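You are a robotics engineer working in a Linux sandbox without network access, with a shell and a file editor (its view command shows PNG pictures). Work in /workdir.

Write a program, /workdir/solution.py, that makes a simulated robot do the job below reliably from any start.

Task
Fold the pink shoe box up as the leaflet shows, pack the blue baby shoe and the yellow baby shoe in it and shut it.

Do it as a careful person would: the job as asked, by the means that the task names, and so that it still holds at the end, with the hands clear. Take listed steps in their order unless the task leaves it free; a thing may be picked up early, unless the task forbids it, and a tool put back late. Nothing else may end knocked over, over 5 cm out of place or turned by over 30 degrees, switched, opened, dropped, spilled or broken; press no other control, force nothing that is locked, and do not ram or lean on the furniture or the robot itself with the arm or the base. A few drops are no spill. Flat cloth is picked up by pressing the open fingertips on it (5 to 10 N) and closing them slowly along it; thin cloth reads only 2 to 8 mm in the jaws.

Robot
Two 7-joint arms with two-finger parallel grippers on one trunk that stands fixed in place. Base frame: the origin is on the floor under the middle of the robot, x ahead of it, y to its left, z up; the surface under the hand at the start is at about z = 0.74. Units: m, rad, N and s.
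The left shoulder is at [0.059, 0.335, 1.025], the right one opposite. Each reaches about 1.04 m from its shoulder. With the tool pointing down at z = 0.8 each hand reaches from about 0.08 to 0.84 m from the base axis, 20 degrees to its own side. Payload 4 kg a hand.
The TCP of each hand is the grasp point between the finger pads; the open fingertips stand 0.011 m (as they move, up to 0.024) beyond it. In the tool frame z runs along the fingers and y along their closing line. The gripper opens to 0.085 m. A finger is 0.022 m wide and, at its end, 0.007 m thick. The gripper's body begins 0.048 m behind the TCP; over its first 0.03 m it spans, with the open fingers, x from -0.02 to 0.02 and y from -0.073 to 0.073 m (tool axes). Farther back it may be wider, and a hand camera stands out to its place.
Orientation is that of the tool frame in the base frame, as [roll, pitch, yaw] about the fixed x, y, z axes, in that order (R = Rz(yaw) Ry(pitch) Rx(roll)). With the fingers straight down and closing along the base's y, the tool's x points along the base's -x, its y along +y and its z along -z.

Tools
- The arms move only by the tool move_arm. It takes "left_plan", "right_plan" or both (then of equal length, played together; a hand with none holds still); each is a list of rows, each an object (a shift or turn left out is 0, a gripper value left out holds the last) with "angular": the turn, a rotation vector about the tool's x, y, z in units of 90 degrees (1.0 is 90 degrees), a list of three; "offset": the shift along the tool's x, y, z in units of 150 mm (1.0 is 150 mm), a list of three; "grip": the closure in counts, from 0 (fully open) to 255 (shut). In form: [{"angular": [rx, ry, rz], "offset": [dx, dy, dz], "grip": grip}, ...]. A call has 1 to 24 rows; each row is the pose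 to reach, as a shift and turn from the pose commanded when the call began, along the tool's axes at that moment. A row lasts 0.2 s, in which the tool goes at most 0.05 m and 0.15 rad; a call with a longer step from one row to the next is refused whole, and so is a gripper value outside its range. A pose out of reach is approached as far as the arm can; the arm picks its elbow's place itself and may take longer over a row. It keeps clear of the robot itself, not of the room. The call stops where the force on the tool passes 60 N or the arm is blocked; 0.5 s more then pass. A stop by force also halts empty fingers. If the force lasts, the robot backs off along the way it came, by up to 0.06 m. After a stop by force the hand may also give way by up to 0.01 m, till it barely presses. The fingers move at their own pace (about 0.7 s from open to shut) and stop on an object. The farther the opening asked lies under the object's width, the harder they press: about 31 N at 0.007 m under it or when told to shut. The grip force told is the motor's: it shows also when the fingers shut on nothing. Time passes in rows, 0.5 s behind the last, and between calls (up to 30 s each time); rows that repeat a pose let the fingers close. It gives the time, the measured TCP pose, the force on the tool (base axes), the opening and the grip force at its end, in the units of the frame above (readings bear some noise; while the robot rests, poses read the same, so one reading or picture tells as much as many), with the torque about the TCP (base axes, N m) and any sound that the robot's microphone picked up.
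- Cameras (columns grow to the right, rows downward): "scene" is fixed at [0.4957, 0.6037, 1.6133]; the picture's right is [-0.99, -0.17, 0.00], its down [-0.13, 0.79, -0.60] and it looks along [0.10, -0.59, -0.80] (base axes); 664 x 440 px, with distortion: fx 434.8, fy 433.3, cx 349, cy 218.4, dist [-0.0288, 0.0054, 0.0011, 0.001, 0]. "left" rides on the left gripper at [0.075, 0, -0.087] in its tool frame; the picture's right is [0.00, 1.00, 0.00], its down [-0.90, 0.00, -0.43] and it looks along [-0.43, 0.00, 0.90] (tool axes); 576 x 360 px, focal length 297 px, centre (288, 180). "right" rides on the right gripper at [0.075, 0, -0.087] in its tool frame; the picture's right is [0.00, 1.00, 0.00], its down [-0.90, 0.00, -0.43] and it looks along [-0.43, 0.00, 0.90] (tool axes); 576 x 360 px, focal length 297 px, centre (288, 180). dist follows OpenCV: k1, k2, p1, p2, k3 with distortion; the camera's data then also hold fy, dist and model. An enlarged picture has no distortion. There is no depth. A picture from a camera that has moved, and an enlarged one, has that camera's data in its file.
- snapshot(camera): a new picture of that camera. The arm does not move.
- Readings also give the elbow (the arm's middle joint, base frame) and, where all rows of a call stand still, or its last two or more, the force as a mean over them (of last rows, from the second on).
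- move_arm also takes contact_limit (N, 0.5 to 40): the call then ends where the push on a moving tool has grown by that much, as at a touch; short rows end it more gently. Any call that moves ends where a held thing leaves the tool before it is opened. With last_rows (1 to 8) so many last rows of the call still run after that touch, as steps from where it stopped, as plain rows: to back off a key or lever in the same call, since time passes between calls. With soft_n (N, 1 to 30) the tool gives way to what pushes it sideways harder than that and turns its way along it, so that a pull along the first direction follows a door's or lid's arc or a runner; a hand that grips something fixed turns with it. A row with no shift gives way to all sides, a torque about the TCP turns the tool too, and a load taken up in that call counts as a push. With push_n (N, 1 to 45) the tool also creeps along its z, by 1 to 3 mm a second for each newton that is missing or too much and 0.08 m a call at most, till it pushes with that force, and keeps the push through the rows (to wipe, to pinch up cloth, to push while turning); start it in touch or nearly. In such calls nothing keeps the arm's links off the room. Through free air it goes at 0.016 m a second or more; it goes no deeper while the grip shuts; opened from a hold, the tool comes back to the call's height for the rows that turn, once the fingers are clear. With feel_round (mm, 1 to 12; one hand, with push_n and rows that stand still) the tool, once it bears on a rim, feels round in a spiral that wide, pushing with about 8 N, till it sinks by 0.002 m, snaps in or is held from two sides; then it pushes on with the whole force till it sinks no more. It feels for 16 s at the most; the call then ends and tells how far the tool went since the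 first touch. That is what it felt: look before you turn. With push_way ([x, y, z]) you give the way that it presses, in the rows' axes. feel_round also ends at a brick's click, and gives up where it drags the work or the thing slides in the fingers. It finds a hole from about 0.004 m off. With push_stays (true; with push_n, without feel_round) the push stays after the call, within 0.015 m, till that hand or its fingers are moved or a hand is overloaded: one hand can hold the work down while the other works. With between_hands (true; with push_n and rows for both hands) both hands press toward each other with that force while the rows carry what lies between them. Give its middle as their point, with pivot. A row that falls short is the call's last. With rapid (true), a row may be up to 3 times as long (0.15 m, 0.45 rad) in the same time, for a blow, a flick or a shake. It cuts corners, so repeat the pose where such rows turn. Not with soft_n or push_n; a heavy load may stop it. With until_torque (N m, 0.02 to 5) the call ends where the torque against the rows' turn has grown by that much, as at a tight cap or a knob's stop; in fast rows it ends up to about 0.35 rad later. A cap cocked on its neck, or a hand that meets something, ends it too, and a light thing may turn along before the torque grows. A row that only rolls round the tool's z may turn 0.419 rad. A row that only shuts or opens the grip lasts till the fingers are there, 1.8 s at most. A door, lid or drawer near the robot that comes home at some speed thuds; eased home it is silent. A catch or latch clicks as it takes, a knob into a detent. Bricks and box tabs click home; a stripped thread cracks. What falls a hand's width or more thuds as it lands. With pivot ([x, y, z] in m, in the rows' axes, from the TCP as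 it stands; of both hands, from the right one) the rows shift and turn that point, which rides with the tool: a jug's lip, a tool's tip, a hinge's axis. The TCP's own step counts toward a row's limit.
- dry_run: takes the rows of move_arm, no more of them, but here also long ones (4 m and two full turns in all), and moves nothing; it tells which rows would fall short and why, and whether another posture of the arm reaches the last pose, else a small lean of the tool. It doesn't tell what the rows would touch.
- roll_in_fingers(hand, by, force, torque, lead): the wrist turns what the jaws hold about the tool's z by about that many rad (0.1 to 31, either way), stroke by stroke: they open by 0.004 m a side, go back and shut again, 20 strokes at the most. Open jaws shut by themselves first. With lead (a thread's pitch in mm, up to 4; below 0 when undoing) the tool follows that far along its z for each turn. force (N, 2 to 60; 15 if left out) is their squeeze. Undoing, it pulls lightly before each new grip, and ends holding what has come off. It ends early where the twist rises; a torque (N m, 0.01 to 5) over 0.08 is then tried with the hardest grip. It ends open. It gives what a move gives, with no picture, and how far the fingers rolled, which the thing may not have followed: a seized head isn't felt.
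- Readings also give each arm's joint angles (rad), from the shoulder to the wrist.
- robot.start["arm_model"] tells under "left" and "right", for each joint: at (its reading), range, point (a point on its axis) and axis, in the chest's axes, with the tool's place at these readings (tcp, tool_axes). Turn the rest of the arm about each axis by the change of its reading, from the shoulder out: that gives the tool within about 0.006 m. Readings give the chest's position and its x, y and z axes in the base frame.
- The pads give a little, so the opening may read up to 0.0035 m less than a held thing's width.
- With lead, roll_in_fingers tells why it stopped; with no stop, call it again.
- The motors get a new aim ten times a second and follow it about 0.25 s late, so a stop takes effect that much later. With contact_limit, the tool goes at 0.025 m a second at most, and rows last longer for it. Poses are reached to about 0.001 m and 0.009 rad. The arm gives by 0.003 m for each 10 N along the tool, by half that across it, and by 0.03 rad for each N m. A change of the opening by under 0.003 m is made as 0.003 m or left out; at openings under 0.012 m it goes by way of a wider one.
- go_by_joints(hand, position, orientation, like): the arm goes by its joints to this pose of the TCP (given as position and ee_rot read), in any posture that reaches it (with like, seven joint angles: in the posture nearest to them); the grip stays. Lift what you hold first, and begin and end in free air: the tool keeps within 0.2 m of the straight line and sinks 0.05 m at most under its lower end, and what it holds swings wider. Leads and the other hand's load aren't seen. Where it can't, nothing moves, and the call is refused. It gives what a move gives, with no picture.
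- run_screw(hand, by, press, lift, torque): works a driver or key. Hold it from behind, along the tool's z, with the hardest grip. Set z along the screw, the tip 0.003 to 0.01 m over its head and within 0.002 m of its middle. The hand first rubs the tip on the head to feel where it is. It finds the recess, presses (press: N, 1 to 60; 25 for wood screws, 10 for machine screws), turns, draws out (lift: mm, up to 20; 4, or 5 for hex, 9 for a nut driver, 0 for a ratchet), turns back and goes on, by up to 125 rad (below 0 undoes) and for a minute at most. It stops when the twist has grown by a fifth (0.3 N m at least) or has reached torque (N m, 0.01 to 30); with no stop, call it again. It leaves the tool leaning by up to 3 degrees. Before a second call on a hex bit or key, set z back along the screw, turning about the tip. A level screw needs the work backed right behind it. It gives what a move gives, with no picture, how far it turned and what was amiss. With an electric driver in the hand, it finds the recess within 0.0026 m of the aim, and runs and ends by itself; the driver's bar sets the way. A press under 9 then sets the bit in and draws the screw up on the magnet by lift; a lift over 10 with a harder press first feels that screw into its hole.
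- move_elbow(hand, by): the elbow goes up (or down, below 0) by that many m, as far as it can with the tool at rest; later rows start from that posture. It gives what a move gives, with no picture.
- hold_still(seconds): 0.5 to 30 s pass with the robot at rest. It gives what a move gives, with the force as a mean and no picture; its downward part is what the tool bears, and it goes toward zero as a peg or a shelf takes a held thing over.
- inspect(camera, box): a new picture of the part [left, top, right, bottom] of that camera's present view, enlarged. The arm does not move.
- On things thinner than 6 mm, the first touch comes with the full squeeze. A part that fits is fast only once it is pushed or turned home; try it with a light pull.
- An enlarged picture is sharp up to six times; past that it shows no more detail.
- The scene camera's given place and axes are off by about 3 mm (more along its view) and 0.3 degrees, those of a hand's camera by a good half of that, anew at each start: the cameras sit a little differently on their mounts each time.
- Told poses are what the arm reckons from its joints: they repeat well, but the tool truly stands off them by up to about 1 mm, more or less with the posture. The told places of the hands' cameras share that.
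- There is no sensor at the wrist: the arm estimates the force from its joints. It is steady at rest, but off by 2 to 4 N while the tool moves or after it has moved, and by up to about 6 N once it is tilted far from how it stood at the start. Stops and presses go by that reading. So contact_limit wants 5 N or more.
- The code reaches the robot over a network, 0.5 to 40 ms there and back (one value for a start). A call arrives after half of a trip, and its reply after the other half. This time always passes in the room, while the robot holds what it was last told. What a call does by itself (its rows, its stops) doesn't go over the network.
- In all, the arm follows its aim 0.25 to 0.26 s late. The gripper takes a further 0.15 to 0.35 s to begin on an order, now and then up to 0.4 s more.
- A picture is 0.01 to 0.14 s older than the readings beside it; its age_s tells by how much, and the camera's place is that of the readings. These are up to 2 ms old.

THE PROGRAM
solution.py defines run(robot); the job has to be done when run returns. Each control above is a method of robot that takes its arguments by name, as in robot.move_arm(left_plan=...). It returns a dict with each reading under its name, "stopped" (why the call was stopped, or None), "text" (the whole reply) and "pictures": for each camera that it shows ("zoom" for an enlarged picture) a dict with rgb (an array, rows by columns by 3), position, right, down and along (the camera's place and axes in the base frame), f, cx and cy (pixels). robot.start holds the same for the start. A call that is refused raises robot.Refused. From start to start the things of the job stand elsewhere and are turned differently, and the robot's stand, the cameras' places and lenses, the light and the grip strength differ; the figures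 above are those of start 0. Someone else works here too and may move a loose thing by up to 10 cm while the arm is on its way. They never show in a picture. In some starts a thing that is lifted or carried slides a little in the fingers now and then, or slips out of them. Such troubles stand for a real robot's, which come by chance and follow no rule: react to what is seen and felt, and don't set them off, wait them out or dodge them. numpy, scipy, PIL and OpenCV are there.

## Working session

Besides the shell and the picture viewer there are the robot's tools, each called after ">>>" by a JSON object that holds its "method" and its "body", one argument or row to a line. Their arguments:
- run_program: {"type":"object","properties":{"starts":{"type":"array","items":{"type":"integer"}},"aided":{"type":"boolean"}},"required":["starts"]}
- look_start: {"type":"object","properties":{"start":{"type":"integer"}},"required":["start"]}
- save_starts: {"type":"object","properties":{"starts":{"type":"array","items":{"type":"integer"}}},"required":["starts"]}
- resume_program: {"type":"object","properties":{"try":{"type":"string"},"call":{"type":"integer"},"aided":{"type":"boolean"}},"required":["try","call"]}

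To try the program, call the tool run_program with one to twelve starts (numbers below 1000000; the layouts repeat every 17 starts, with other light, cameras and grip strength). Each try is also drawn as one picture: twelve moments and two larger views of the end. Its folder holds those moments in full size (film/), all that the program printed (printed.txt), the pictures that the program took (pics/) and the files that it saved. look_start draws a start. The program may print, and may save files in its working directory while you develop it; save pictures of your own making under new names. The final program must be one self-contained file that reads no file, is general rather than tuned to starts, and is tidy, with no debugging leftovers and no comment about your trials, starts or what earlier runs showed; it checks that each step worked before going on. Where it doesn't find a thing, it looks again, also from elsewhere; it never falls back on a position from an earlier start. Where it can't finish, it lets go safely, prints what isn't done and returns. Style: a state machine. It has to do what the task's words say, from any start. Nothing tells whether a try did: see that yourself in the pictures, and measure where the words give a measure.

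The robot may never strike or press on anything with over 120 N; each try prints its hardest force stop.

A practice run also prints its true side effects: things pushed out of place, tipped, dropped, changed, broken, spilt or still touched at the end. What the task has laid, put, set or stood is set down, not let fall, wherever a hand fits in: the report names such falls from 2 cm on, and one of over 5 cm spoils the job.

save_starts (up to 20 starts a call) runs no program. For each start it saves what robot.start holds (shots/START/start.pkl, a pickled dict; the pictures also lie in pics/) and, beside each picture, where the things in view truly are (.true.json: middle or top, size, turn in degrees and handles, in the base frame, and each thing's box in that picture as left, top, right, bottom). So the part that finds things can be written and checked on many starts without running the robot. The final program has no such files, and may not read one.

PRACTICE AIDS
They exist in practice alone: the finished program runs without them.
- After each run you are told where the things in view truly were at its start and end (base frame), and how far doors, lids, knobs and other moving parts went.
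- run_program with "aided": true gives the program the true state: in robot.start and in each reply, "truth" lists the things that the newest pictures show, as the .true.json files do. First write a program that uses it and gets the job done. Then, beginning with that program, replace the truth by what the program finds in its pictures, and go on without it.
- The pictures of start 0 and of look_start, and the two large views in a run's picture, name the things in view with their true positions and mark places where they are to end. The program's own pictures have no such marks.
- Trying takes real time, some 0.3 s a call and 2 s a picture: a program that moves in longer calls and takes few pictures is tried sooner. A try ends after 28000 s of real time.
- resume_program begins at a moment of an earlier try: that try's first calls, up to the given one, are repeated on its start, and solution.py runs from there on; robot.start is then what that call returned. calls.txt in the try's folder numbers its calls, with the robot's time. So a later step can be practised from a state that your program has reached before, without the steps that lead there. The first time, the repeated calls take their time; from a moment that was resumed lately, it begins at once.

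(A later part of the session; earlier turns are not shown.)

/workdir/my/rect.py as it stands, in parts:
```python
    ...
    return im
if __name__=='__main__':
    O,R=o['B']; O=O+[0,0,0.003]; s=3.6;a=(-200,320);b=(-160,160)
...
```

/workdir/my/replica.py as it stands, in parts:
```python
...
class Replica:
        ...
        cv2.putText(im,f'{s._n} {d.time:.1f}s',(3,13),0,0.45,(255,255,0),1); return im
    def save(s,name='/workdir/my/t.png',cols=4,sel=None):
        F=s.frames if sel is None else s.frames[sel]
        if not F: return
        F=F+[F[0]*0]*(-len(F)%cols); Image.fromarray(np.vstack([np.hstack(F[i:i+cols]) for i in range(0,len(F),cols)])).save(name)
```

View /workdir/runs/038_start20/film.png

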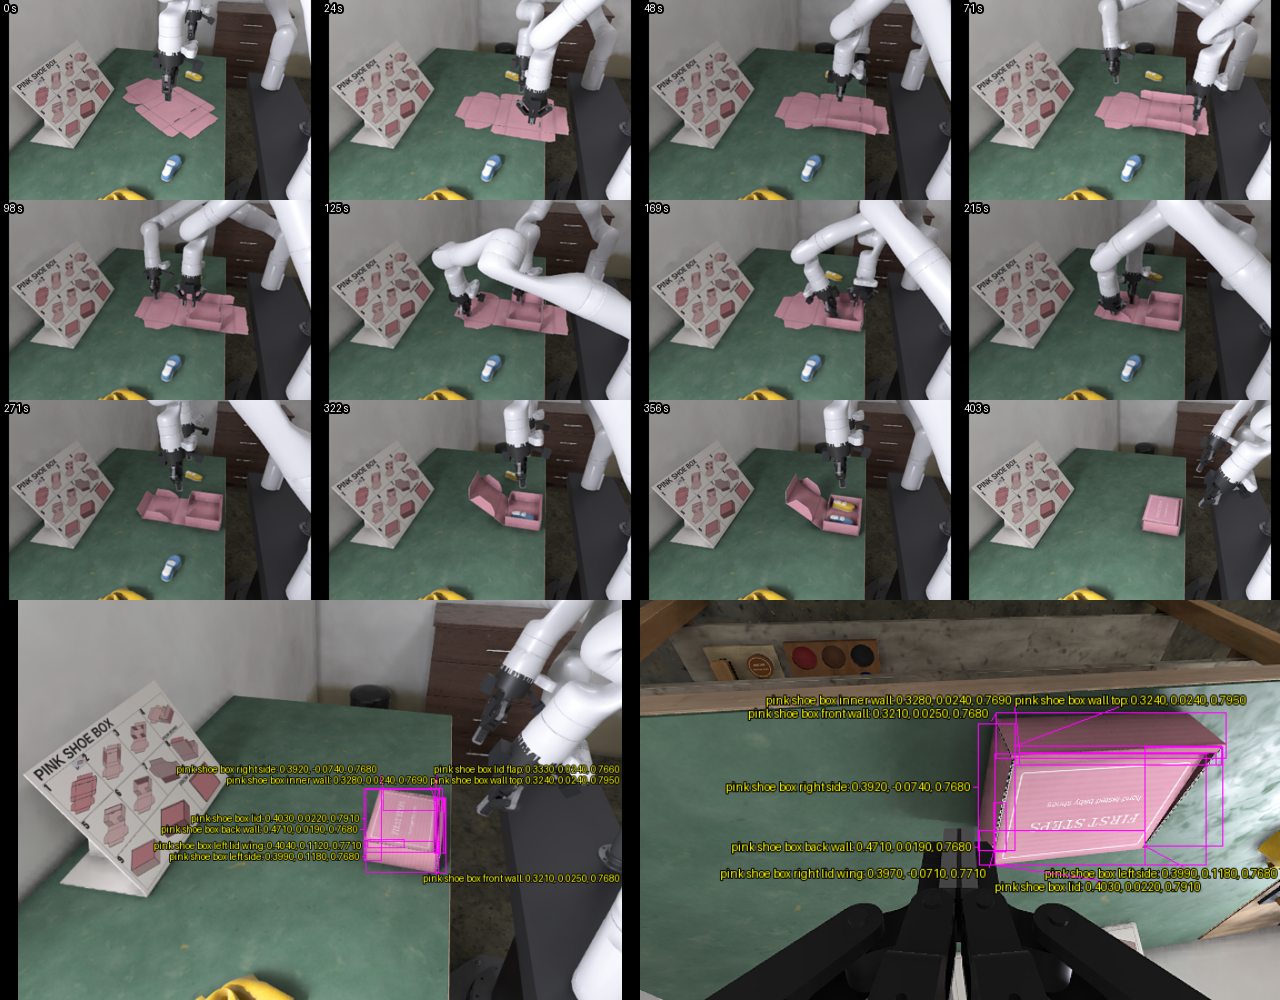

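```bash
cd /workdir; cut -c1-200 runs/038_start20/log.txt | head -70; ls runs/038_start20
```

```text
5 294.7 l q [479. 315. 940. 257.   0.   0.  80.] give [ 1.2 -1.1  0.7] w 79.9 F [1.1 0.  0.3] el [ 213.  384. 1413.] j [-17  23 -27  98  12  61  90]
5 294.7 r q [ 408.3 -135.8  969.9  179.9    9.9   -0.1    0. ] give [-0.2  0.2 -0.4] w 0.0 F [-0.6 -1.  -2.1] el [ 282. -378. 1379.] j [-10  33 -58  88  21  81 130]
6 296.4 l q [479. 315. 860. 257.   0.   0.  80.] give [ 1.4 -0.2  0.3] w 79.9 F [-0.2  1.4 -1.1] el [ 258.  390. 1391.] j [-15  30 -24 106  16  48  86]
6 296.4 r q [ 408.3 -135.8  969.9  179.9    9.9   -0.1    0. ] give [-0.2  0.2 -0.4] w 0.0 F [-0.6 -0.3 -2.1] el [ 282. -378. 1379.] j [-10  33 -58  88  21  81 130]
8 297.3 l q [479. 315. 780. 257.   0.   0.  80.] give [ 1.2 -0.2  0.2] w 79.9 F [-0.6 -0.4 -0.1] el [ 312.  388. 1357.] j [-12  38 -20 110  21  36  82]
8 297.3 r q [ 408.3 -135.8  969.9  179.9    9.9   -0.1    0. ] give [-0.2  0.2 -0.4] w 0.0 F [-0.3 -0.3 -3.1] el [ 282. -378. 1379.] j [-10  33 -58  88  21  81 130]
9 298.9 l q [479. 315. 751. 257.   0.   0.  80.] give [ 1.1  0.1 -0.2] w 79.9 F [ 0.6  0.2 -0.4] el [ 332.  385. 1341.] j [-10  42 -18 111  23  31  80]
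9 298.9 r q [ 408.3 -135.8  969.9  179.9    9.9   -0.1    0. ] give [-0.2  0.2 -0.4] w 0.0 F [-0.3 -0.4 -3.1] el [ 282. -378. 1379.] j [-10  33 -58  88  21  81 130]
10 300.6 l q [479. 315. 749. 257.   0.   0.   0.] give [1.6 0.3 0.4] w 41.4 F [ 0.8 -1.5 -0.9] el [ 325.  387. 1347.] j [-11  40 -19 111  23  32  80]
10 300.6 r q [ 408.3 -135.8  969.9  179.9    9.9   -0.1    0. ] give [-0.2  0.2 -0.4] w 0.0 F [-0.5 -0.4 -3.1] el [ 282. -378. 1379.] j [-10  33 -58  88  21  81 130]
11 302.8 l q [439.8 179.8 835.5 220.1  -0.4  -0.2  31.4] give [0. 0. 0.] w 20.7 F [ 2.   1.5 -2. ] el [ 280.  345. 1383.] j [ -2  32 -34 109  25  46  94]
11 302.8 r q [ 408.1 -135.4  969.4  180.    10.     0.     0. ] give [0. 0. 0.] w 0.0 F [-0.3 -0.5 -3.1] el [ 282. -378. 1379.] j [-10  34 -58  88  21  81 130]
12 303.5 l q [439.8 179.8 860.  220.1  -0.4  -0.2  31.4] give [-0.5 -0.3  0.4] w 31.4 F [ 1.9  0.6 -0.7] el [ 264.  350. 1392.] j [ -4  30 -36 107  23  50  96]
12 303.5 r q [ 408.1 -135.4  969.4  180.    10.     0.     0. ] give [-0.1 -0.1  0.1] w 0.0 F [-0.5 -0.7 -3.2] el [ 282. -378. 1379.] j [-10  33 -58  88  21  81 130]
13 304.7 l q [407. 125. 970. 180.  10.   0.   0.] give [-0.7  0.5  0.5] w 0.0 F [ 0.3  0.8 -1.3] el [ 281.  369. 1381.] j [ -8  33 -56  88  20  80 130]
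13 304.7 r q [ 407. -135.  970.  180.   10.    0.    0.] give [-0.   0.1  0.7] w 0.0 F [-0.1 -0.5 -3. ] el [ 282. -378. 1379.] j [-10  33 -58  88  21  81 130]
19 306.1 l q [453. 233. 940. 237.   0.   0.  80.] give [ 0.2 -0.3 -0. ] w 79.5 F [0.  0.3 0.2] el [ 219.  381. 1411.] j [-15  24 -40 101  17  61  92]
19 306.1 r q [ 407. -135.  970.  180.   10.    0.    0.] give [0.1 0.2 0.4] w 0.0 F [ 0.2 -0.6 -3.4] el [ 282. -378. 1379.] j [-10  33 -58  88  21  81 130]
20 307.0 l q [453. 233. 860. 237.   0.   0.  80.] give [ 0.7 -0.8  0.5] w 79.9 F [1.  1.1 0.7] el [ 266.  379. 1388.] j [-12  31 -36 108  23  48  87]
20 307.0 r q [ 407. -135.  970.  180.   10.    0.    0.] give [0.  0.1 0.4] w 0.0 F [ 0.  -1.1 -2.9] el [ 282. -378. 1379.] j [-10  33 -58  88  21  81 130]
22 307.9 l q [453. 233. 780. 237.   0.   0.  80.] give [-0.2 -0.9  0.4] w 79.5 F [ 0.5  1.9 -0.1] el [ 320.  365. 1354.] j [ -6  39 -29 113  31  36  80]
22 307.9 r q [ 407. -135.  970.  180.   10.    0.    0.] give [0.  0.1 0.4] w 0.0 F [-0.1 -0.8 -2.4] el [ 282. -378. 1379.] j [-10  33 -58  88  21  81 130]
23 309.6 l q [453. 233. 751. 237.   0.   0.  80.] give [ 0.2 -0.4 -0. ] w 79.5 F [ 0.   0.3 -0.1] el [ 339.  357. 1339.] j [ -4  42 -26 114  34  31  78]
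23 309.6 r q [ 407. -135.  970.  180.   10.    0.    0.] give [0.  0.1 0.4] w 0.0 F [-0.2 -0.7 -2.5] el [ 282. -378. 1379.] j [-10  33 -58  88  21  81 130]
24 311.8 l q [453. 233. 749. 237.   0.   0.   0.] give [ 0.1 -0.4  0.4] w 43.3 F [1.5 1.2 0.8] el [ 332.  360. 1344.] j [ -5  41 -27 114  33  33  79]
24 311.8 r q [ 407. -135.  970.  180.   10.    0.    0.] give [0.  0.1 0.4] w 0.0 F [-0.1 -0.9 -2.4] el [ 282. -378. 1379.] j [-10  33 -58  88  21  81 130]
25 314.5 l q [394.4  30.4 835.  179.7   0.    0.   33.3] give [ 0.2 -0.1  0.1] w 43.3 F [ 1.6  2.9 -0.1] el [ 329.  282. 1345.] j [ 12  41 -48 100  36  55 106]
25 314.5 r q [ 407. -135.  970.  180.   10.    0.    0.] give [0.  0.2 0.5] w 0.0 F [-0.6 -0.7 -2.6] el [ 282. -377. 1379.] j [-10  33 -58  88  21  81 130]
27 318.4 l q [394.4  30.4 752.  179.7   0.    0.   33.3] give [ 0.  -0.3  0.5] w 43.3 F [ 1.9 -0.1  1.3] el [ 363.  252. 1307.] j [ 16  48 -41 104  44  44 100]
27 318.4 r q [ 407. -135.  970.  180.   10.    0.    0.] give [0.  0.1 0.4] w 0.0 F [-0.5 -0.8 -2.8] el [ 282. -378. 1379.] j [-10  33 -58  88  21  81 130]
28 320.7 l q [394.4  30.4 860.  179.7   0.    0.   53.3] give [ 0.1 -0.6  0.1] w 54.0 F [ 0.4 -0.7  1.2] el [ 320.  289. 1353.] j [ 10  39 -49  99  34  58 107]
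28 320.7 r q [ 407. -135.  970.  180.   10.    0.    0.] give [0.  0.1 0.5] w 0.0 F [-0.5 -0.8 -2.6] el [ 282. -378. 1379.] j [-10  33 -58  88  21  81 130]
29 321.8 l q [407. 125. 970. 180.  10.   0.   0.] give [-0.2  0.1 -0.5] w 0.0 F [-0.1  0.8 -0.1] el [ 287.  374. 1377.] j [ -9  34 -58  88  21  81 129]
29 321.8 r q [ 407. -135.  970.  180.   10.    0.    0.] give [0.1 0.2 0.5] w 0.0 F [-1.  -0.3 -2.4] el [ 282. -378. 1379.] j [-10  33 -58  88  21  81 130]
35 323.7 l q [407. 125. 970. 180.  10.   0.   0.] give [-0.4 -0.3  0.5] w 0.0 F [ 0.  -1.3  0.8] el [ 287.  373. 1376.] j [ -8  34 -58  87  21  81 129]
35 323.7 r q [ 479. -325.  940.  159.    0.    0.   80.] give [-0.6  1.4  1. ] w 80.3 F [-0.3 -2.1 -1.2] el [ 222. -450. 1394.] j [-34  29 -52  98  25  65 134]
36 325.4 l q [407. 125. 970. 180.  10.   0.   0.] give [-0.4 -0.3  0.5] w 0.0 F [ 0.4 -1.6  1. ] el [ 287.  372. 1376.] j [ -8  34 -58  87  21  81 129]
36 325.4 r q [ 479. -325.  860.  159.    0.    0.   80.] give [-0.9  0.3  0.6] w 80.3 F [-0.5 -1.9 -0.6] el [ 264. -459. 1369.] j [-31  36 -47 106  32  53 128]
38 326.3 l q [407. 125. 970. 180.  10.   0.   0.] give [-0.4 -0.3  0.6] w 0.0 F [ 0.4 -1.3  1.1] el [ 287.  372. 1376.] j [ -8  34 -58  87  21  81 129]
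38 326.3 r q [ 479. -325.  780.  159.    0.    0.   80.] give [-0.5  0.8 -0.2] w 80.3 F [ 1.5 -1.3 -0.9] el [ 315. -459. 1334.] j [-25  43 -39 110  40  42 121]
39 328.0 l q [407. 125. 970. 180.  10.   0.   0.] give [-0.3 -0.3  0.5] w 0.0 F [ 0.4 -1.4  1.2] el [ 287.  372. 1376.] j [ -8  34 -58  87  21  81 129]
39 328.0 r q [ 479. -325.  751.  159.    0.    0.   80.] give [-0.6  0.5  0.2] w 80.3 F [ 0.5 -0.5 -0.7] el [ 333. -455. 1319.] j [-23  46 -36 111  44  38 119]
40 330.2 l q [407. 125. 970. 180.  10.   0.   0.] give [-0.4 -0.3  0.5] w 0.0 F [ 0.4 -1.4  1.2] el [ 287.  372. 1376.] j [ -8  34 -58  87  21  81 129]
40 330.2 r q [ 479. -325.  749.  159.    0.    0.    0.] give [-0.5  0.4  0.4] w 42.2 F [-0.1 -0.9 -1.5] el [ 327. -457. 1325.] j [-24  45 -37 111  43  39 120]
41 333.4 l q [406.6 124.7 970.5 180.   10.1   0.1   0. ] give [0. 0. 0.] w 0.0 F [ 0.7 -1.6  1.1] el [ 287.  372. 1376.] j [ -8  34 -58  87  21  81 129]
41 333.4 r q [393.3 -48.7 836.2 179.9   0.1  -0.   32.2] give [0. 0. 0.] w 30.7 F [ 0.3 -2.  -0.3] el [ 324. -295. 1351.] j [  9  40 -48 103  36  54 107]
42 334.2 l q [406.6 124.7 970.5 180.   10.1   0.1   0. ] give [0.  0.  0.1] w 0.0 F [ 0.6 -1.9  1.2] el [ 287.  372. 1376.] j [ -8  34 -58  87  21  81 129]
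42 334.2 r q [393.3 -48.7 860.  179.9   0.1  -0.   32.2] give [0.5 0.4 0.5] w 30.7 F [ 0.9 -1.3 -1.9] el [ 313. -303. 1360.] j [  8  38 -50 101  34  57 109]
43 335.6 l q [407. 125. 970. 180.  10.   0.   0.] give [-0.3 -0.5  0.6] w 0.0 F [ 1.1 -1.8  1.2] el [ 287.  372. 1376.] j [ -8  34 -58  87  21  81 129]
43 335.6 r q [ 407. -135.  970.  180.   10.    0.    0.] give [ 0.2 -0.5 -0.3] w 0.0 F [ 0.6 -0.3 -0.8] el [ 281. -379. 1379.] j [-10  33 -59  89  21  81 130]
49 338.8 l q [407. 125. 970. 180.  10.   0.   0.] give [-0.2 -0.3  0.3] w 0.0 F [ 1.1 -1.1  1.2] el [ 288.  372. 1376.] j [ -8  34 -58  87  21  81 129]
49 338.8 r q [397. -64. 940.  -2.   0.   0.  80.] give [0.2 0.8 0.4] w 79.9 F [ 0.6 -3.1  0.4] el [  91.  -43. 1331.] j [ 86  42  82  99 -43  78   2]
50 339.8 l q [407. 125. 970. 180.  10.   0.   0.] give [-0.2 -0.2  0.5] w 0.0 F [ 0.7 -0.8  1. ] el [ 287.  372. 1376.] j [ -8  34 -58  87  21  81 129]
50 339.8 r q [397. -64. 860.  -2.   0.   0.  80.] give [ 0.3 -0.1 -0.1] w 79.9 F [ 0.2 -1.6 -1.3] el [ 110.  -15. 1300.] j [ 83  48  76 106 -50  69   8]
52 340.8 l q [407. 125. 970. 180.  10.   0.   0.] give [-0.3 -0.3  0.5] w 0.0 F [0.7 0.  1. ] el [ 287.  372. 1376.] j [ -8  34 -58  87  21  81 129]
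52 340.8 r q [397. -64. 780.  -2.   0.   0.  80.] give [ 1.1 -2.3  5. ] w 83.6 F [-0.4 -4.9 10.3] el [ 133.   12. 1260.] j [ 80  55  69 110 -59  61  13]
53 342.0 l q [406.7 124.8 970.4 180.   10.1   0.1   0. ] give [0. 0. 0.] w 0.0 F [1.3 0.  1.2] el [ 288.  373. 1376.] j [ -8  34 -58  87  21  81 129]
53 342.0 r q [399.4 -66.6 779.3  -2.2  -0.1   0.9  80. ] give [0. 0. 0.] w 81.0 F [0.  0.2 4.6] el [ 136.   12. 1259.] j [ 79  55  68 110 -60  60  14]
54 343.9 l q [406.7 124.8 970.4 180.   10.1   0.1   0. ] give [-0.2 -0.1  0.1] w 0.0 F [1.3 0.4 0.9] el [ 288.  372. 1376.] j [ -8  34 -58  87  21  81 129]
54 343.9 r q [397. -64. 749.  -2.   0.   0.   0.] give [ 4.   0.1 10.4] w 79.2 F [ 0.2 -7.6 27. ] el [ 147.    5. 1265.] j [ 77  54  65 112 -63  58  18]
55 345.9 l q [406.7 124.8 970.4 180.   10.1   0.1   0. ] give [0.1 0.  0. ] w 0.0 F [0.7 0.3 0.8] el [ 288.  372. 1376.] j [ -8  34 -58  87  21  81 129]
55 345.9 r q [394.  -49.6 835.   -0.3   0.    0.   69.2] give [ 0.1 -0.1 -2.6] w 69.9 F [-0.2 -2.5 -1.6] el [ 113.   -7. 1289.] j [ 82  50  72 106 -53  66   9]
57 349.8 l q [406.7 124.8 970.4 180.   10.1   0.1   0. ] give [0.1 0.  0. ] w 0.0 F [0.9 0.3 0.9] el [ 288.  372. 1376.] j [ -8  34 -58  87  21  81 129]
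57 349.8 r q [394.  -49.6 752.   -0.3   0.    0.   69.2] give [ 0.3 -0.9 -2.6] w 69.9 F [-0.5 -1.4 -0.1] el [ 141.   18. 1247.] j [ 78  57  64 110 -63  58  15]
58 352.1 l q [406.7 124.8 970.4 180.   10.1   0.1   0. ] give [ 0.1 -0.1 -0.1] w 0.0 F [0.8 0.3 0.8] el [ 288.  372. 1376.] j [ -8  34 -58  87  21  81 129]
58 352.1 r q [394.  -49.6 860.   -0.3   0.    0.   89.2] give [-0.  -1.2 -2.3] w 84.7 F [-1.2 -1.3 -2. ] el [ 108.  -13. 1298.] j [ 83  49  74 105 -51  68   8]
59 355.6 l q [407. 125. 970. 180.  10.   0.   0.] give [-0.2 -0.3  0.3] w 0.0 F [0.9 0.2 0.6] el [ 288.  372. 1376.] j [ -8  34 -58  87  21  81 129]
59 355.6 r q [ 407. -135.  970.  180.   10.    0.    0.] give [-0.3 -0.1 -2.9] w 0.0 F [ 0.9 -1.8 -0.4] el [ 307. -400. 1358.] j [-14  38 -68  89  28  83 123]
65 358.5 l q [298.7  22.6 925.  178.8 -35.    0.7  76. ] give [0.3 0.  0.8] w 75.9 F [1.6 1.6 0.6] el [ 145.  233. 1425.] j [ 52  18 -34 124  60  55  54]
65 358.5 r q [668.6  22.  925.  178.8  -5.    0.1  84. ] give [ 0.8 -1.4 -2.3] w 84.4 F [-0.8 -1.2 -0.6] el [ 416. -195. 1203.] j [ 22  65 -51  27  49  92 136]
calls.txt
film
film.png
log.txt
pics
printed.txt
solution.py
v01_raised.pkl
v02_shoe.pkl
v03_packed.pkl
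v04_packedall.pkl
v05_shoe.pkl
v06_held.pkl
v07_packed.pkl
v08_packedall.pkl
v09_shoe.pkl
v10_packed.pkl
v11_packedall.pkl
v12_shoe.pkl
v13_held.pkl
v14_packed.pkl
v15_packedall.pkl
v16_hover_shut.pkl
v17_shut.pkl
v18_shutall.pkl
v19_shutfront.pkl
```

```bash
cd /workdir
cat > my/mont.py <<'E'
import sys,pickle,numpy as np,cv2
def mont(ims,cols,out):
    h=max(i.shape[0] for i in ims); w=max(i.shape[1] for i in ims)
    rows=(len(ims)+cols-1)//cols
    M=np.zeros((rows*h,cols*w,3),np.uint8)
    for k,i in enumerate(ims): M[k//cols*h:k//cols*h+i.shape[0],k%cols*w:k%cols*w+i.shape[1]]=i
    cv2.imwrite(out,M[...,::-1])
if __name__=='__main__':
    ims=[]
    for f in sys.argv[2:]:
        f,_,c=f.partition(':')
        d=pickle.load(open(f,'rb'))
        for cam,p in d['pics'].items():
            if c and cam[0] not in c: continue
            im=p['rgb'].copy(); cv2.putText(im,f.split('/')[-1][:-4]+' '+cam,(5,15),0,0.5,(255,255,0),1); ims.append(im)
    mont(ims,int(sys.argv[1]),'/workdir/my/t.png')
E
R=runs/037_start20; python3 my/mont.py 3 $R/v01_wide.pkl $R/v03_calib.pkl $R/v04_flat.pkl $R/v06_side.pkl $R/v10_ears.pkl $R/v14_front.pkl:l
```

```text
(no output)
```

View /workdir/my/t.png

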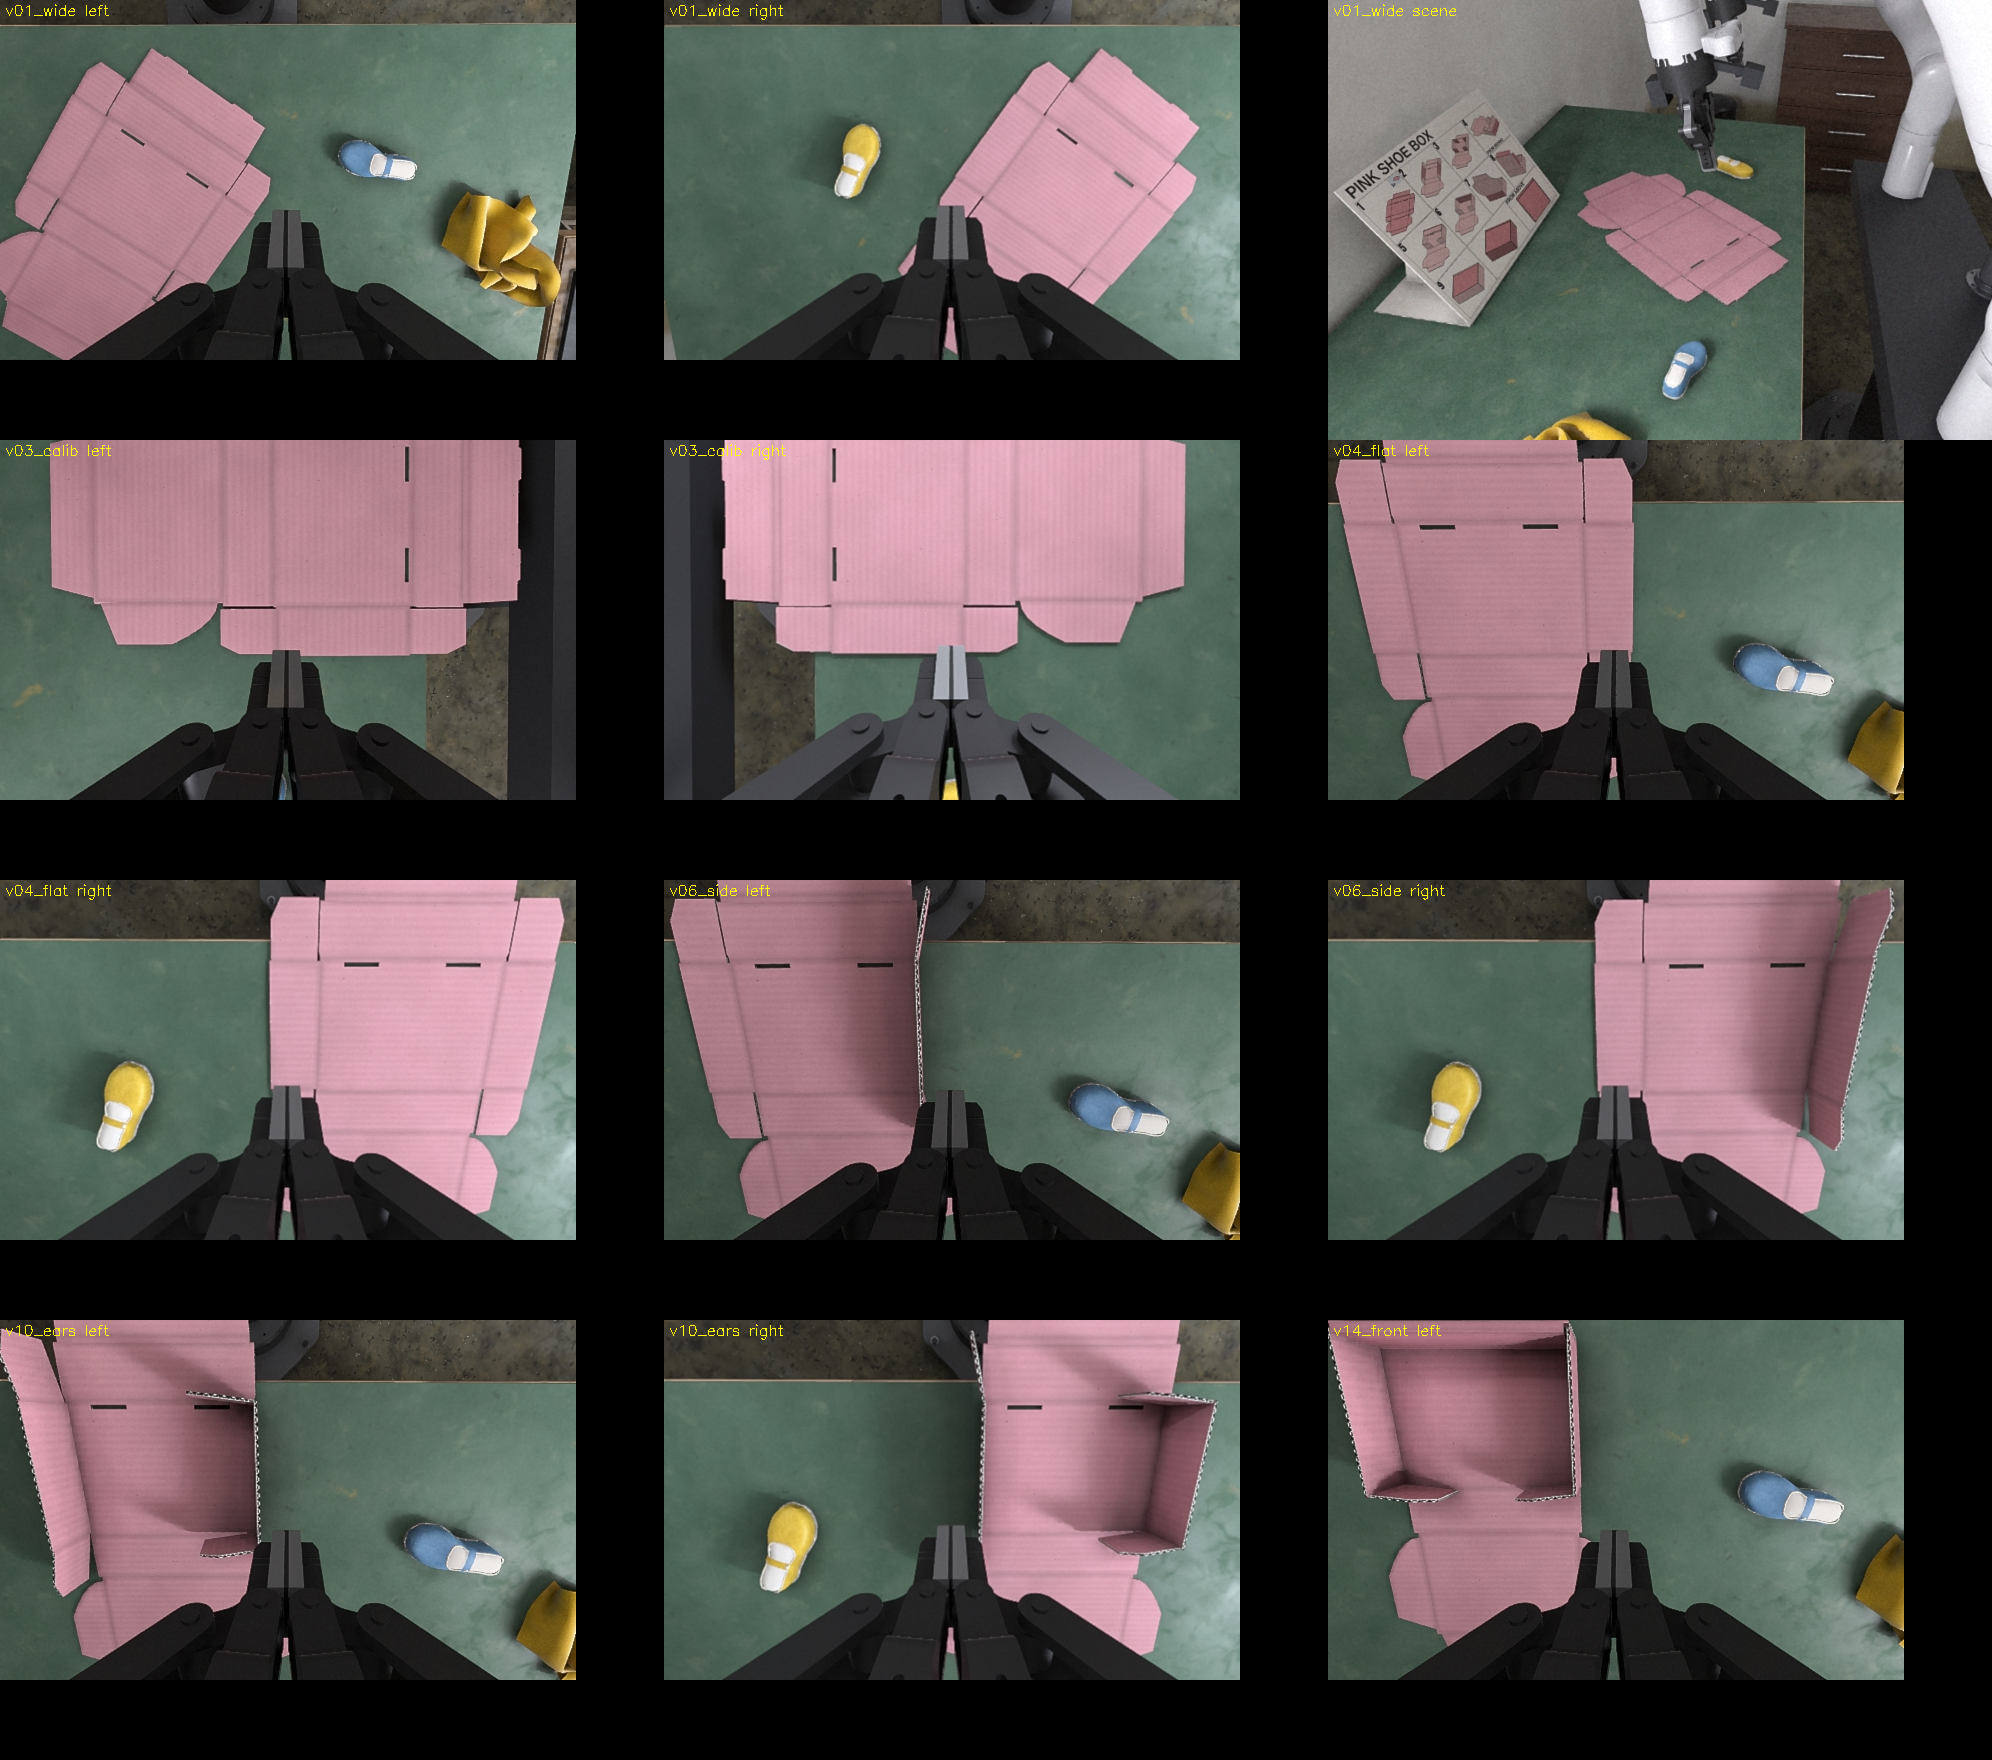

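```bash
cd /workdir; R=runs/037_start20; S=runs/038_start20; python3 my/mont.py 3 $R/v18_wing.pkl $R/v20_flap.pkl:l $R/v22_raised.pkl $S/v01_raised.pkl:s $S/v11_packedall.pkl $S/v18_shutall.pkl
```

```text
(no output)
```

View /workdir/my/t.png

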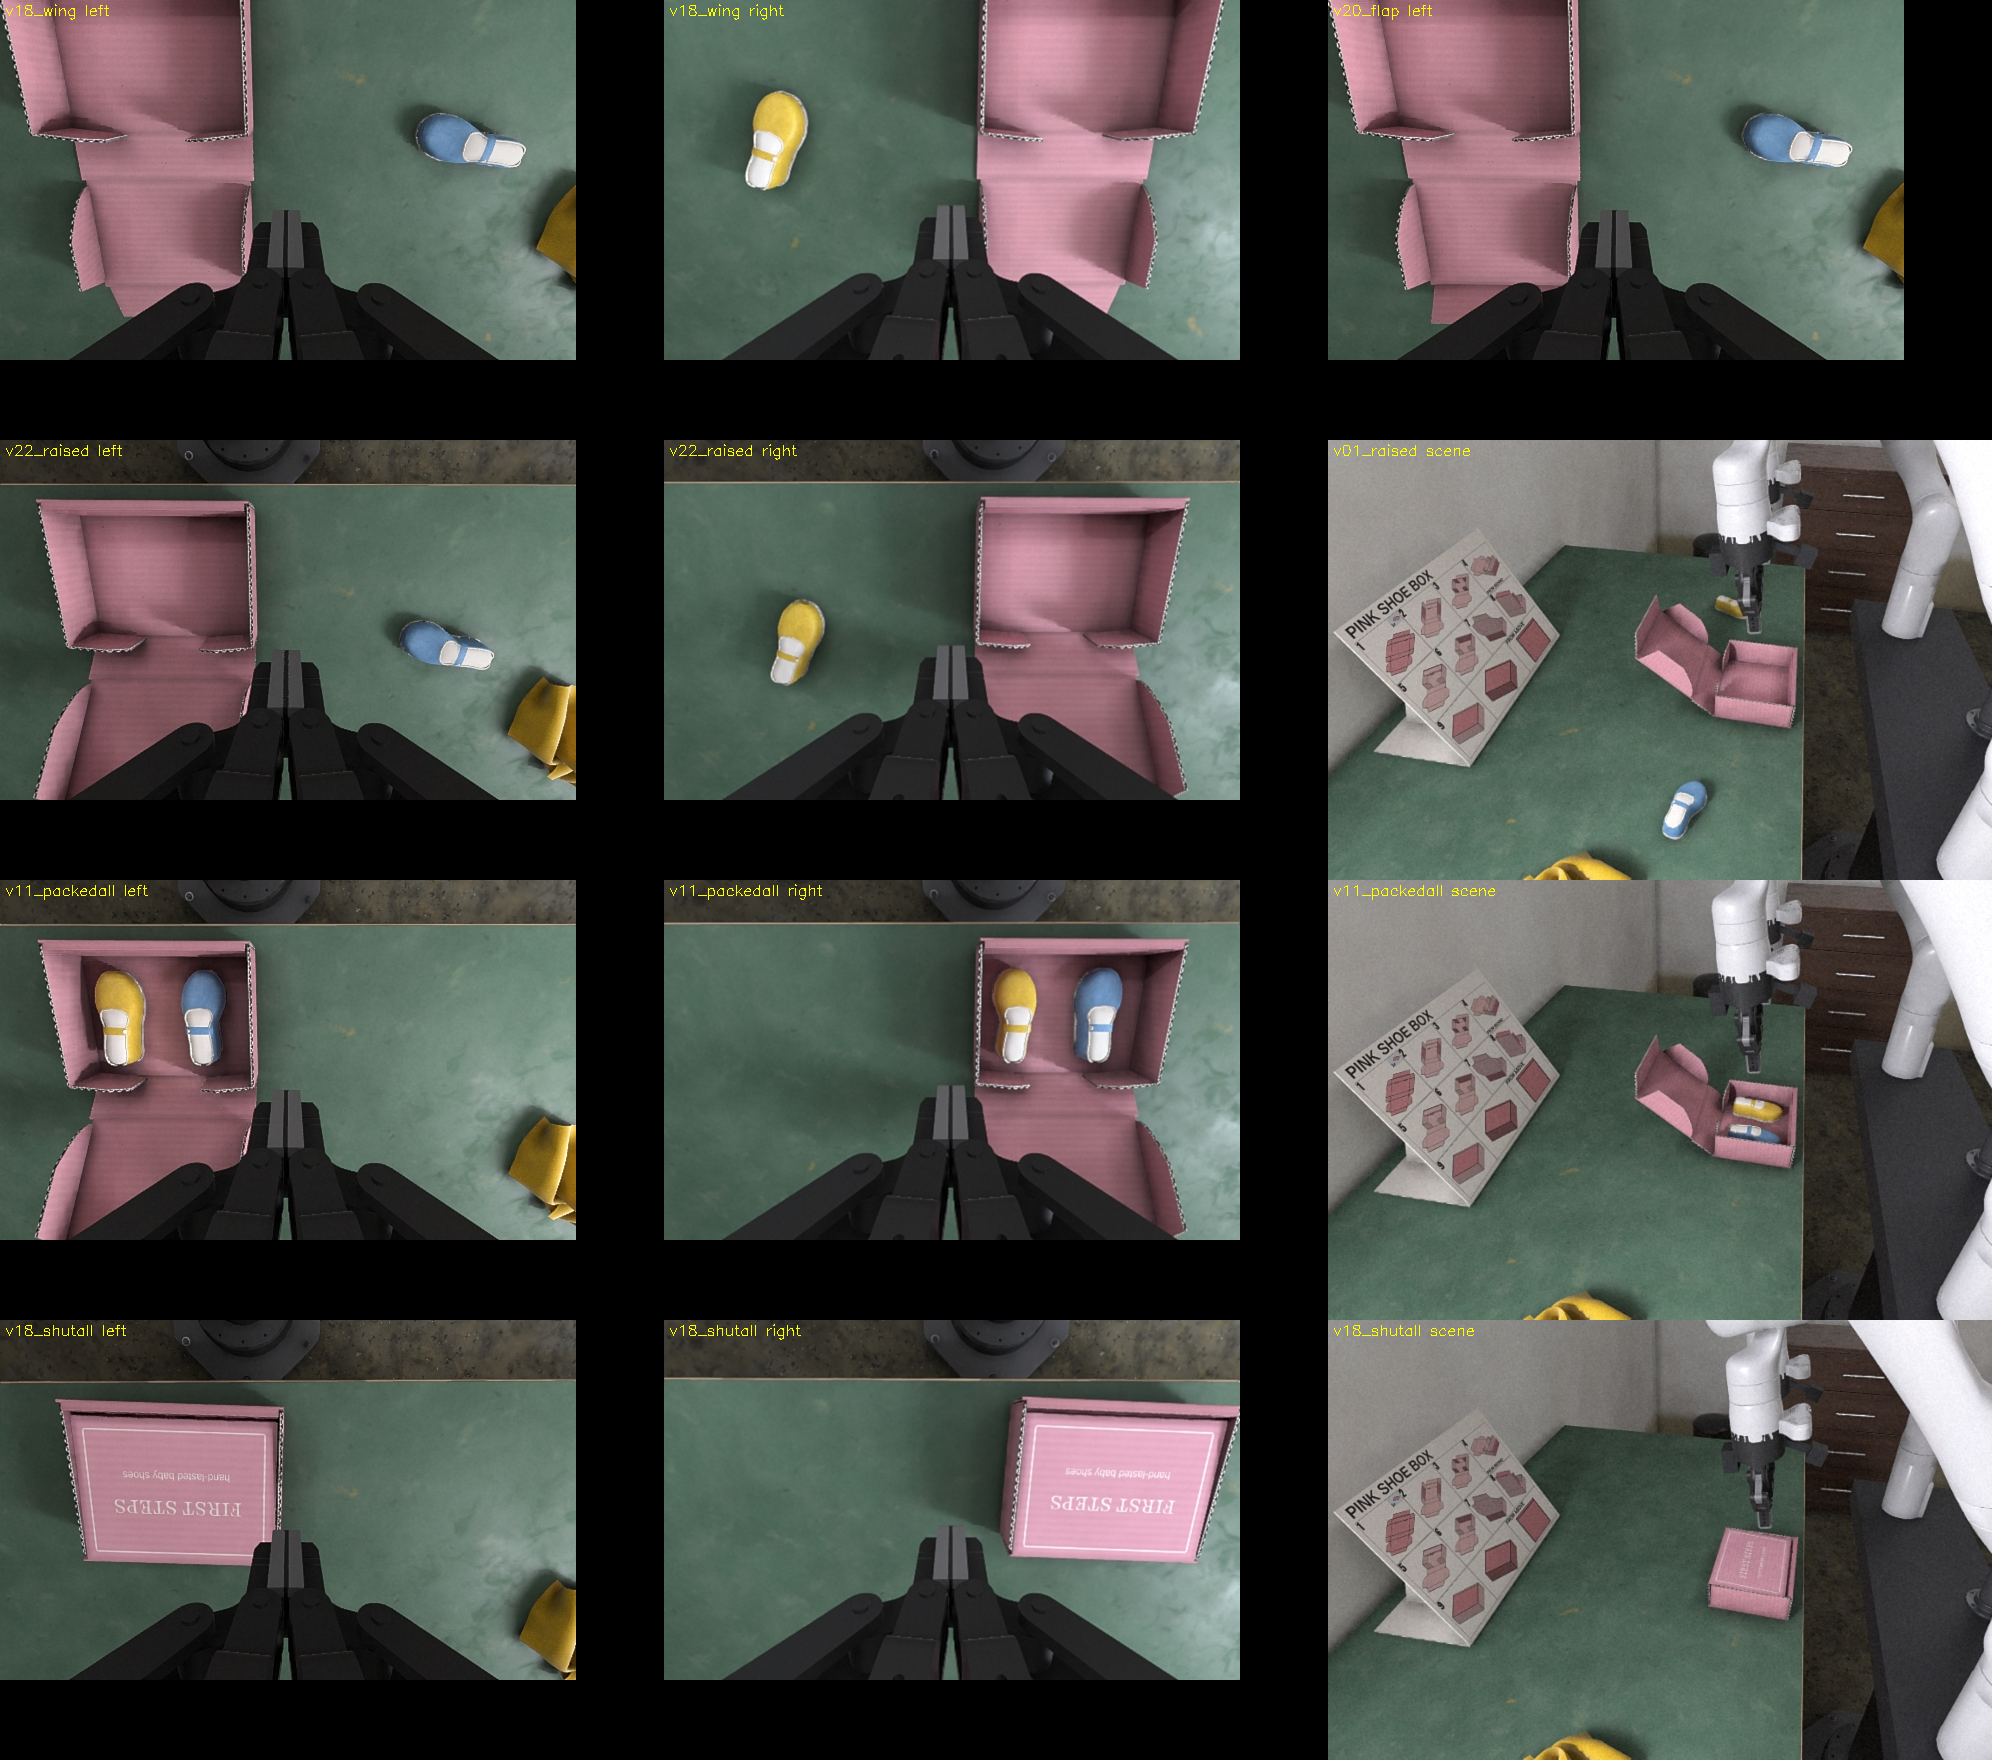

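```bash
cd /workdir; python3 - <<'E'
import pickle,numpy as np,cv2
np.set_printoptions(precision=3,suppress=True,linewidth=200)
for s in range(17):
    d=pickle.load(open(f'shots/{s}/start.pkl','rb'))
    out=[]
    for c,p in d['pictures'].items():
        rgb=cv2.GaussianBlur(p['rgb'].astype(np.float32),(0,0),1)
        R,G,B=rgb.transpose(2,0,1); m=(R+B-2*G)/(R+G+B+15)
        pk=m[(m>0.09)&(R>90)]; gr=m[m<-0.05]
        out.append(f"{c[0]} {p['rgb'].shape[1]}x{p['rgb'].shape[0]} f{p['f']:.0f} {p.get('model','-')} pk{np.median(pk) if len(pk) else 0:.2f} gr{np.median(gr):.2f}")
    print(s,' | '.join(out))
print({k:(v if k!='rgb' else 0) for k,v in d['pictures']['left'].items()})
print({k:(v if k!='rgb' else 0) for k,v in d['pictures']['scene'].items()})
E
python3 -c "import cv2,scipy,numpy;print(cv2.__version__,scipy.__version__,numpy.__version__)"; nproc; grep -n "PAN" my/replica.py | head
```

```text
0 s 664x440 f435 radial pk0.15 gr-0.11 | r 576x360 f297 - pk0.14 gr-0.12 | l 576x360 f297 - pk0.14 gr-0.11
1 s 664x440 f596 radial pk0.13 gr-0.12 | r 576x360 f297 - pk0.14 gr-0.12 | l 576x360 f297 - pk0.13 gr-0.12
2 s 664x440 f596 radial pk0.14 gr-0.12 | r 576x360 f297 - pk0.13 gr-0.13 | l 576x360 f297 - pk0.12 gr-0.12
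3 s 664x440 f500 radial pk0.13 gr-0.13 | r 576x360 f297 - pk0.11 gr-0.14 | l 576x360 f297 - pk0.12 gr-0.13
4 s 664x440 f528 radial pk0.15 gr-0.11 | r 576x360 f297 - pk0.14 gr-0.11 | l 576x360 f297 - pk0.15 gr-0.11
5 s 664x440 f596 radial pk0.13 gr-0.12 | r 576x360 f297 - pk0.13 gr-0.12 | l 576x360 f297 - pk0.12 gr-0.13
6 s 664x440 f486 radial pk0.14 gr-0.13 | r 576x360 f297 - pk0.12 gr-0.13 | l 576x360 f297 - pk0.10 gr-0.15
7 s 664x440 f552 radial pk0.12 gr-0.13 | r 576x360 f297 - pk0.12 gr-0.13 | l 576x360 f297 - pk0.13 gr-0.13
8 s 664x440 f580 radial pk0.14 gr-0.09 | r 576x360 f297 - pk0.13 gr-0.11 | l 576x360 f297 - pk0.14 gr-0.10
9 s 664x440 f596 radial pk0.14 gr-0.13 | r 576x360 f297 - pk0.13 gr-0.12 | l 576x360 f297 - pk0.13 gr-0.12
10 s 664x440 f490 radial pk0.13 gr-0.15 | r 576x360 f297 - pk0.12 gr-0.13 | l 576x360 f297 - pk0.12 gr-0.13
11 s 664x440 f541 radial pk0.14 gr-0.11 | r 576x360 f297 - pk0.14 gr-0.11 | l 576x360 f297 - pk0.16 gr-0.10
12 s 664x440 f494 radial pk0.13 gr-0.13 | r 576x360 f297 - pk0.12 gr-0.14 | l 576x360 f297 - pk0.12 gr-0.13
13 s 664x440 f596 radial pk0.13 gr-0.13 | r 576x360 f297 - pk0.12 gr-0.13 | l 576x360 f297 - pk0.13 gr-0.12
14 s 664x440 f486 radial pk0.12 gr-0.12 | r 576x360 f297 - pk0.11 gr-0.15 | l 576x360 f297 - pk0.12 gr-0.12
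15 s 664x440 f522 radial pk0.13 gr-0.10 | r 576x360 f297 - pk0.13 gr-0.12 | l 576x360 f297 - pk0.16 gr-0.09
16 s 664x440 f596 radial pk0.14 gr-0.13 | r 576x360 f297 - pk0.13 gr-0.13 | l 576x360 f297 - pk0.13 gr-0.13
{'position': array([0.463, 0.075, 1.139]), 'right': array([-0.002,  1.   , -0.001]), 'down': array([0.903, 0.002, 0.429]), 'along': array([ 0.429,  0.   , -0.903]), 'f': 296.9, 'cx': 288.0, 'cy': 180.0, 'age_s': 0.025, 'rgb': 0}
{'position': array([0.19 , 0.929, 1.577]), 'right': array([-0.952, -0.306,  0.   ]), 'down': array([-0.182,  0.566, -0.804]), 'along': array([ 0.246, -0.766, -0.594]), 'f': 596.2, 'cx': 349.0, 'cy': 218.4, 'fy': 594.1, 'dist': array([-0.029,  0.005,  0.001,  0.001,  0.   ]), 'model': 'radial', 'age_s': 0.024, 'rgb': 0}
4.12.0 1.16.1 2.3.5
2
13:PAN=[('box',None,(0,0),None,sym([(-74.1,96.5),(74.1,96.5)]),0),
29:        n,par,piv,ax,out,L=[p for p in PAN if p[0]==name][0]
33:        return f'<body name="{n}" pos="{pos}" euler="0 0 {0 if par else yaw}">{j}<geom name="{n}" type="mesh" mesh="{n}" density="170" friction="0.45" rgba="0.9 0.55 0.65 1"/>'+''.join(body(p[0],piv) for p in PAN if p[1]==n)+'</body>'
61:        s.names=[p[0] for p in PAN[1:]]; s.L=np.array([p[5] for p in PAN[1:]])*1e-3
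```

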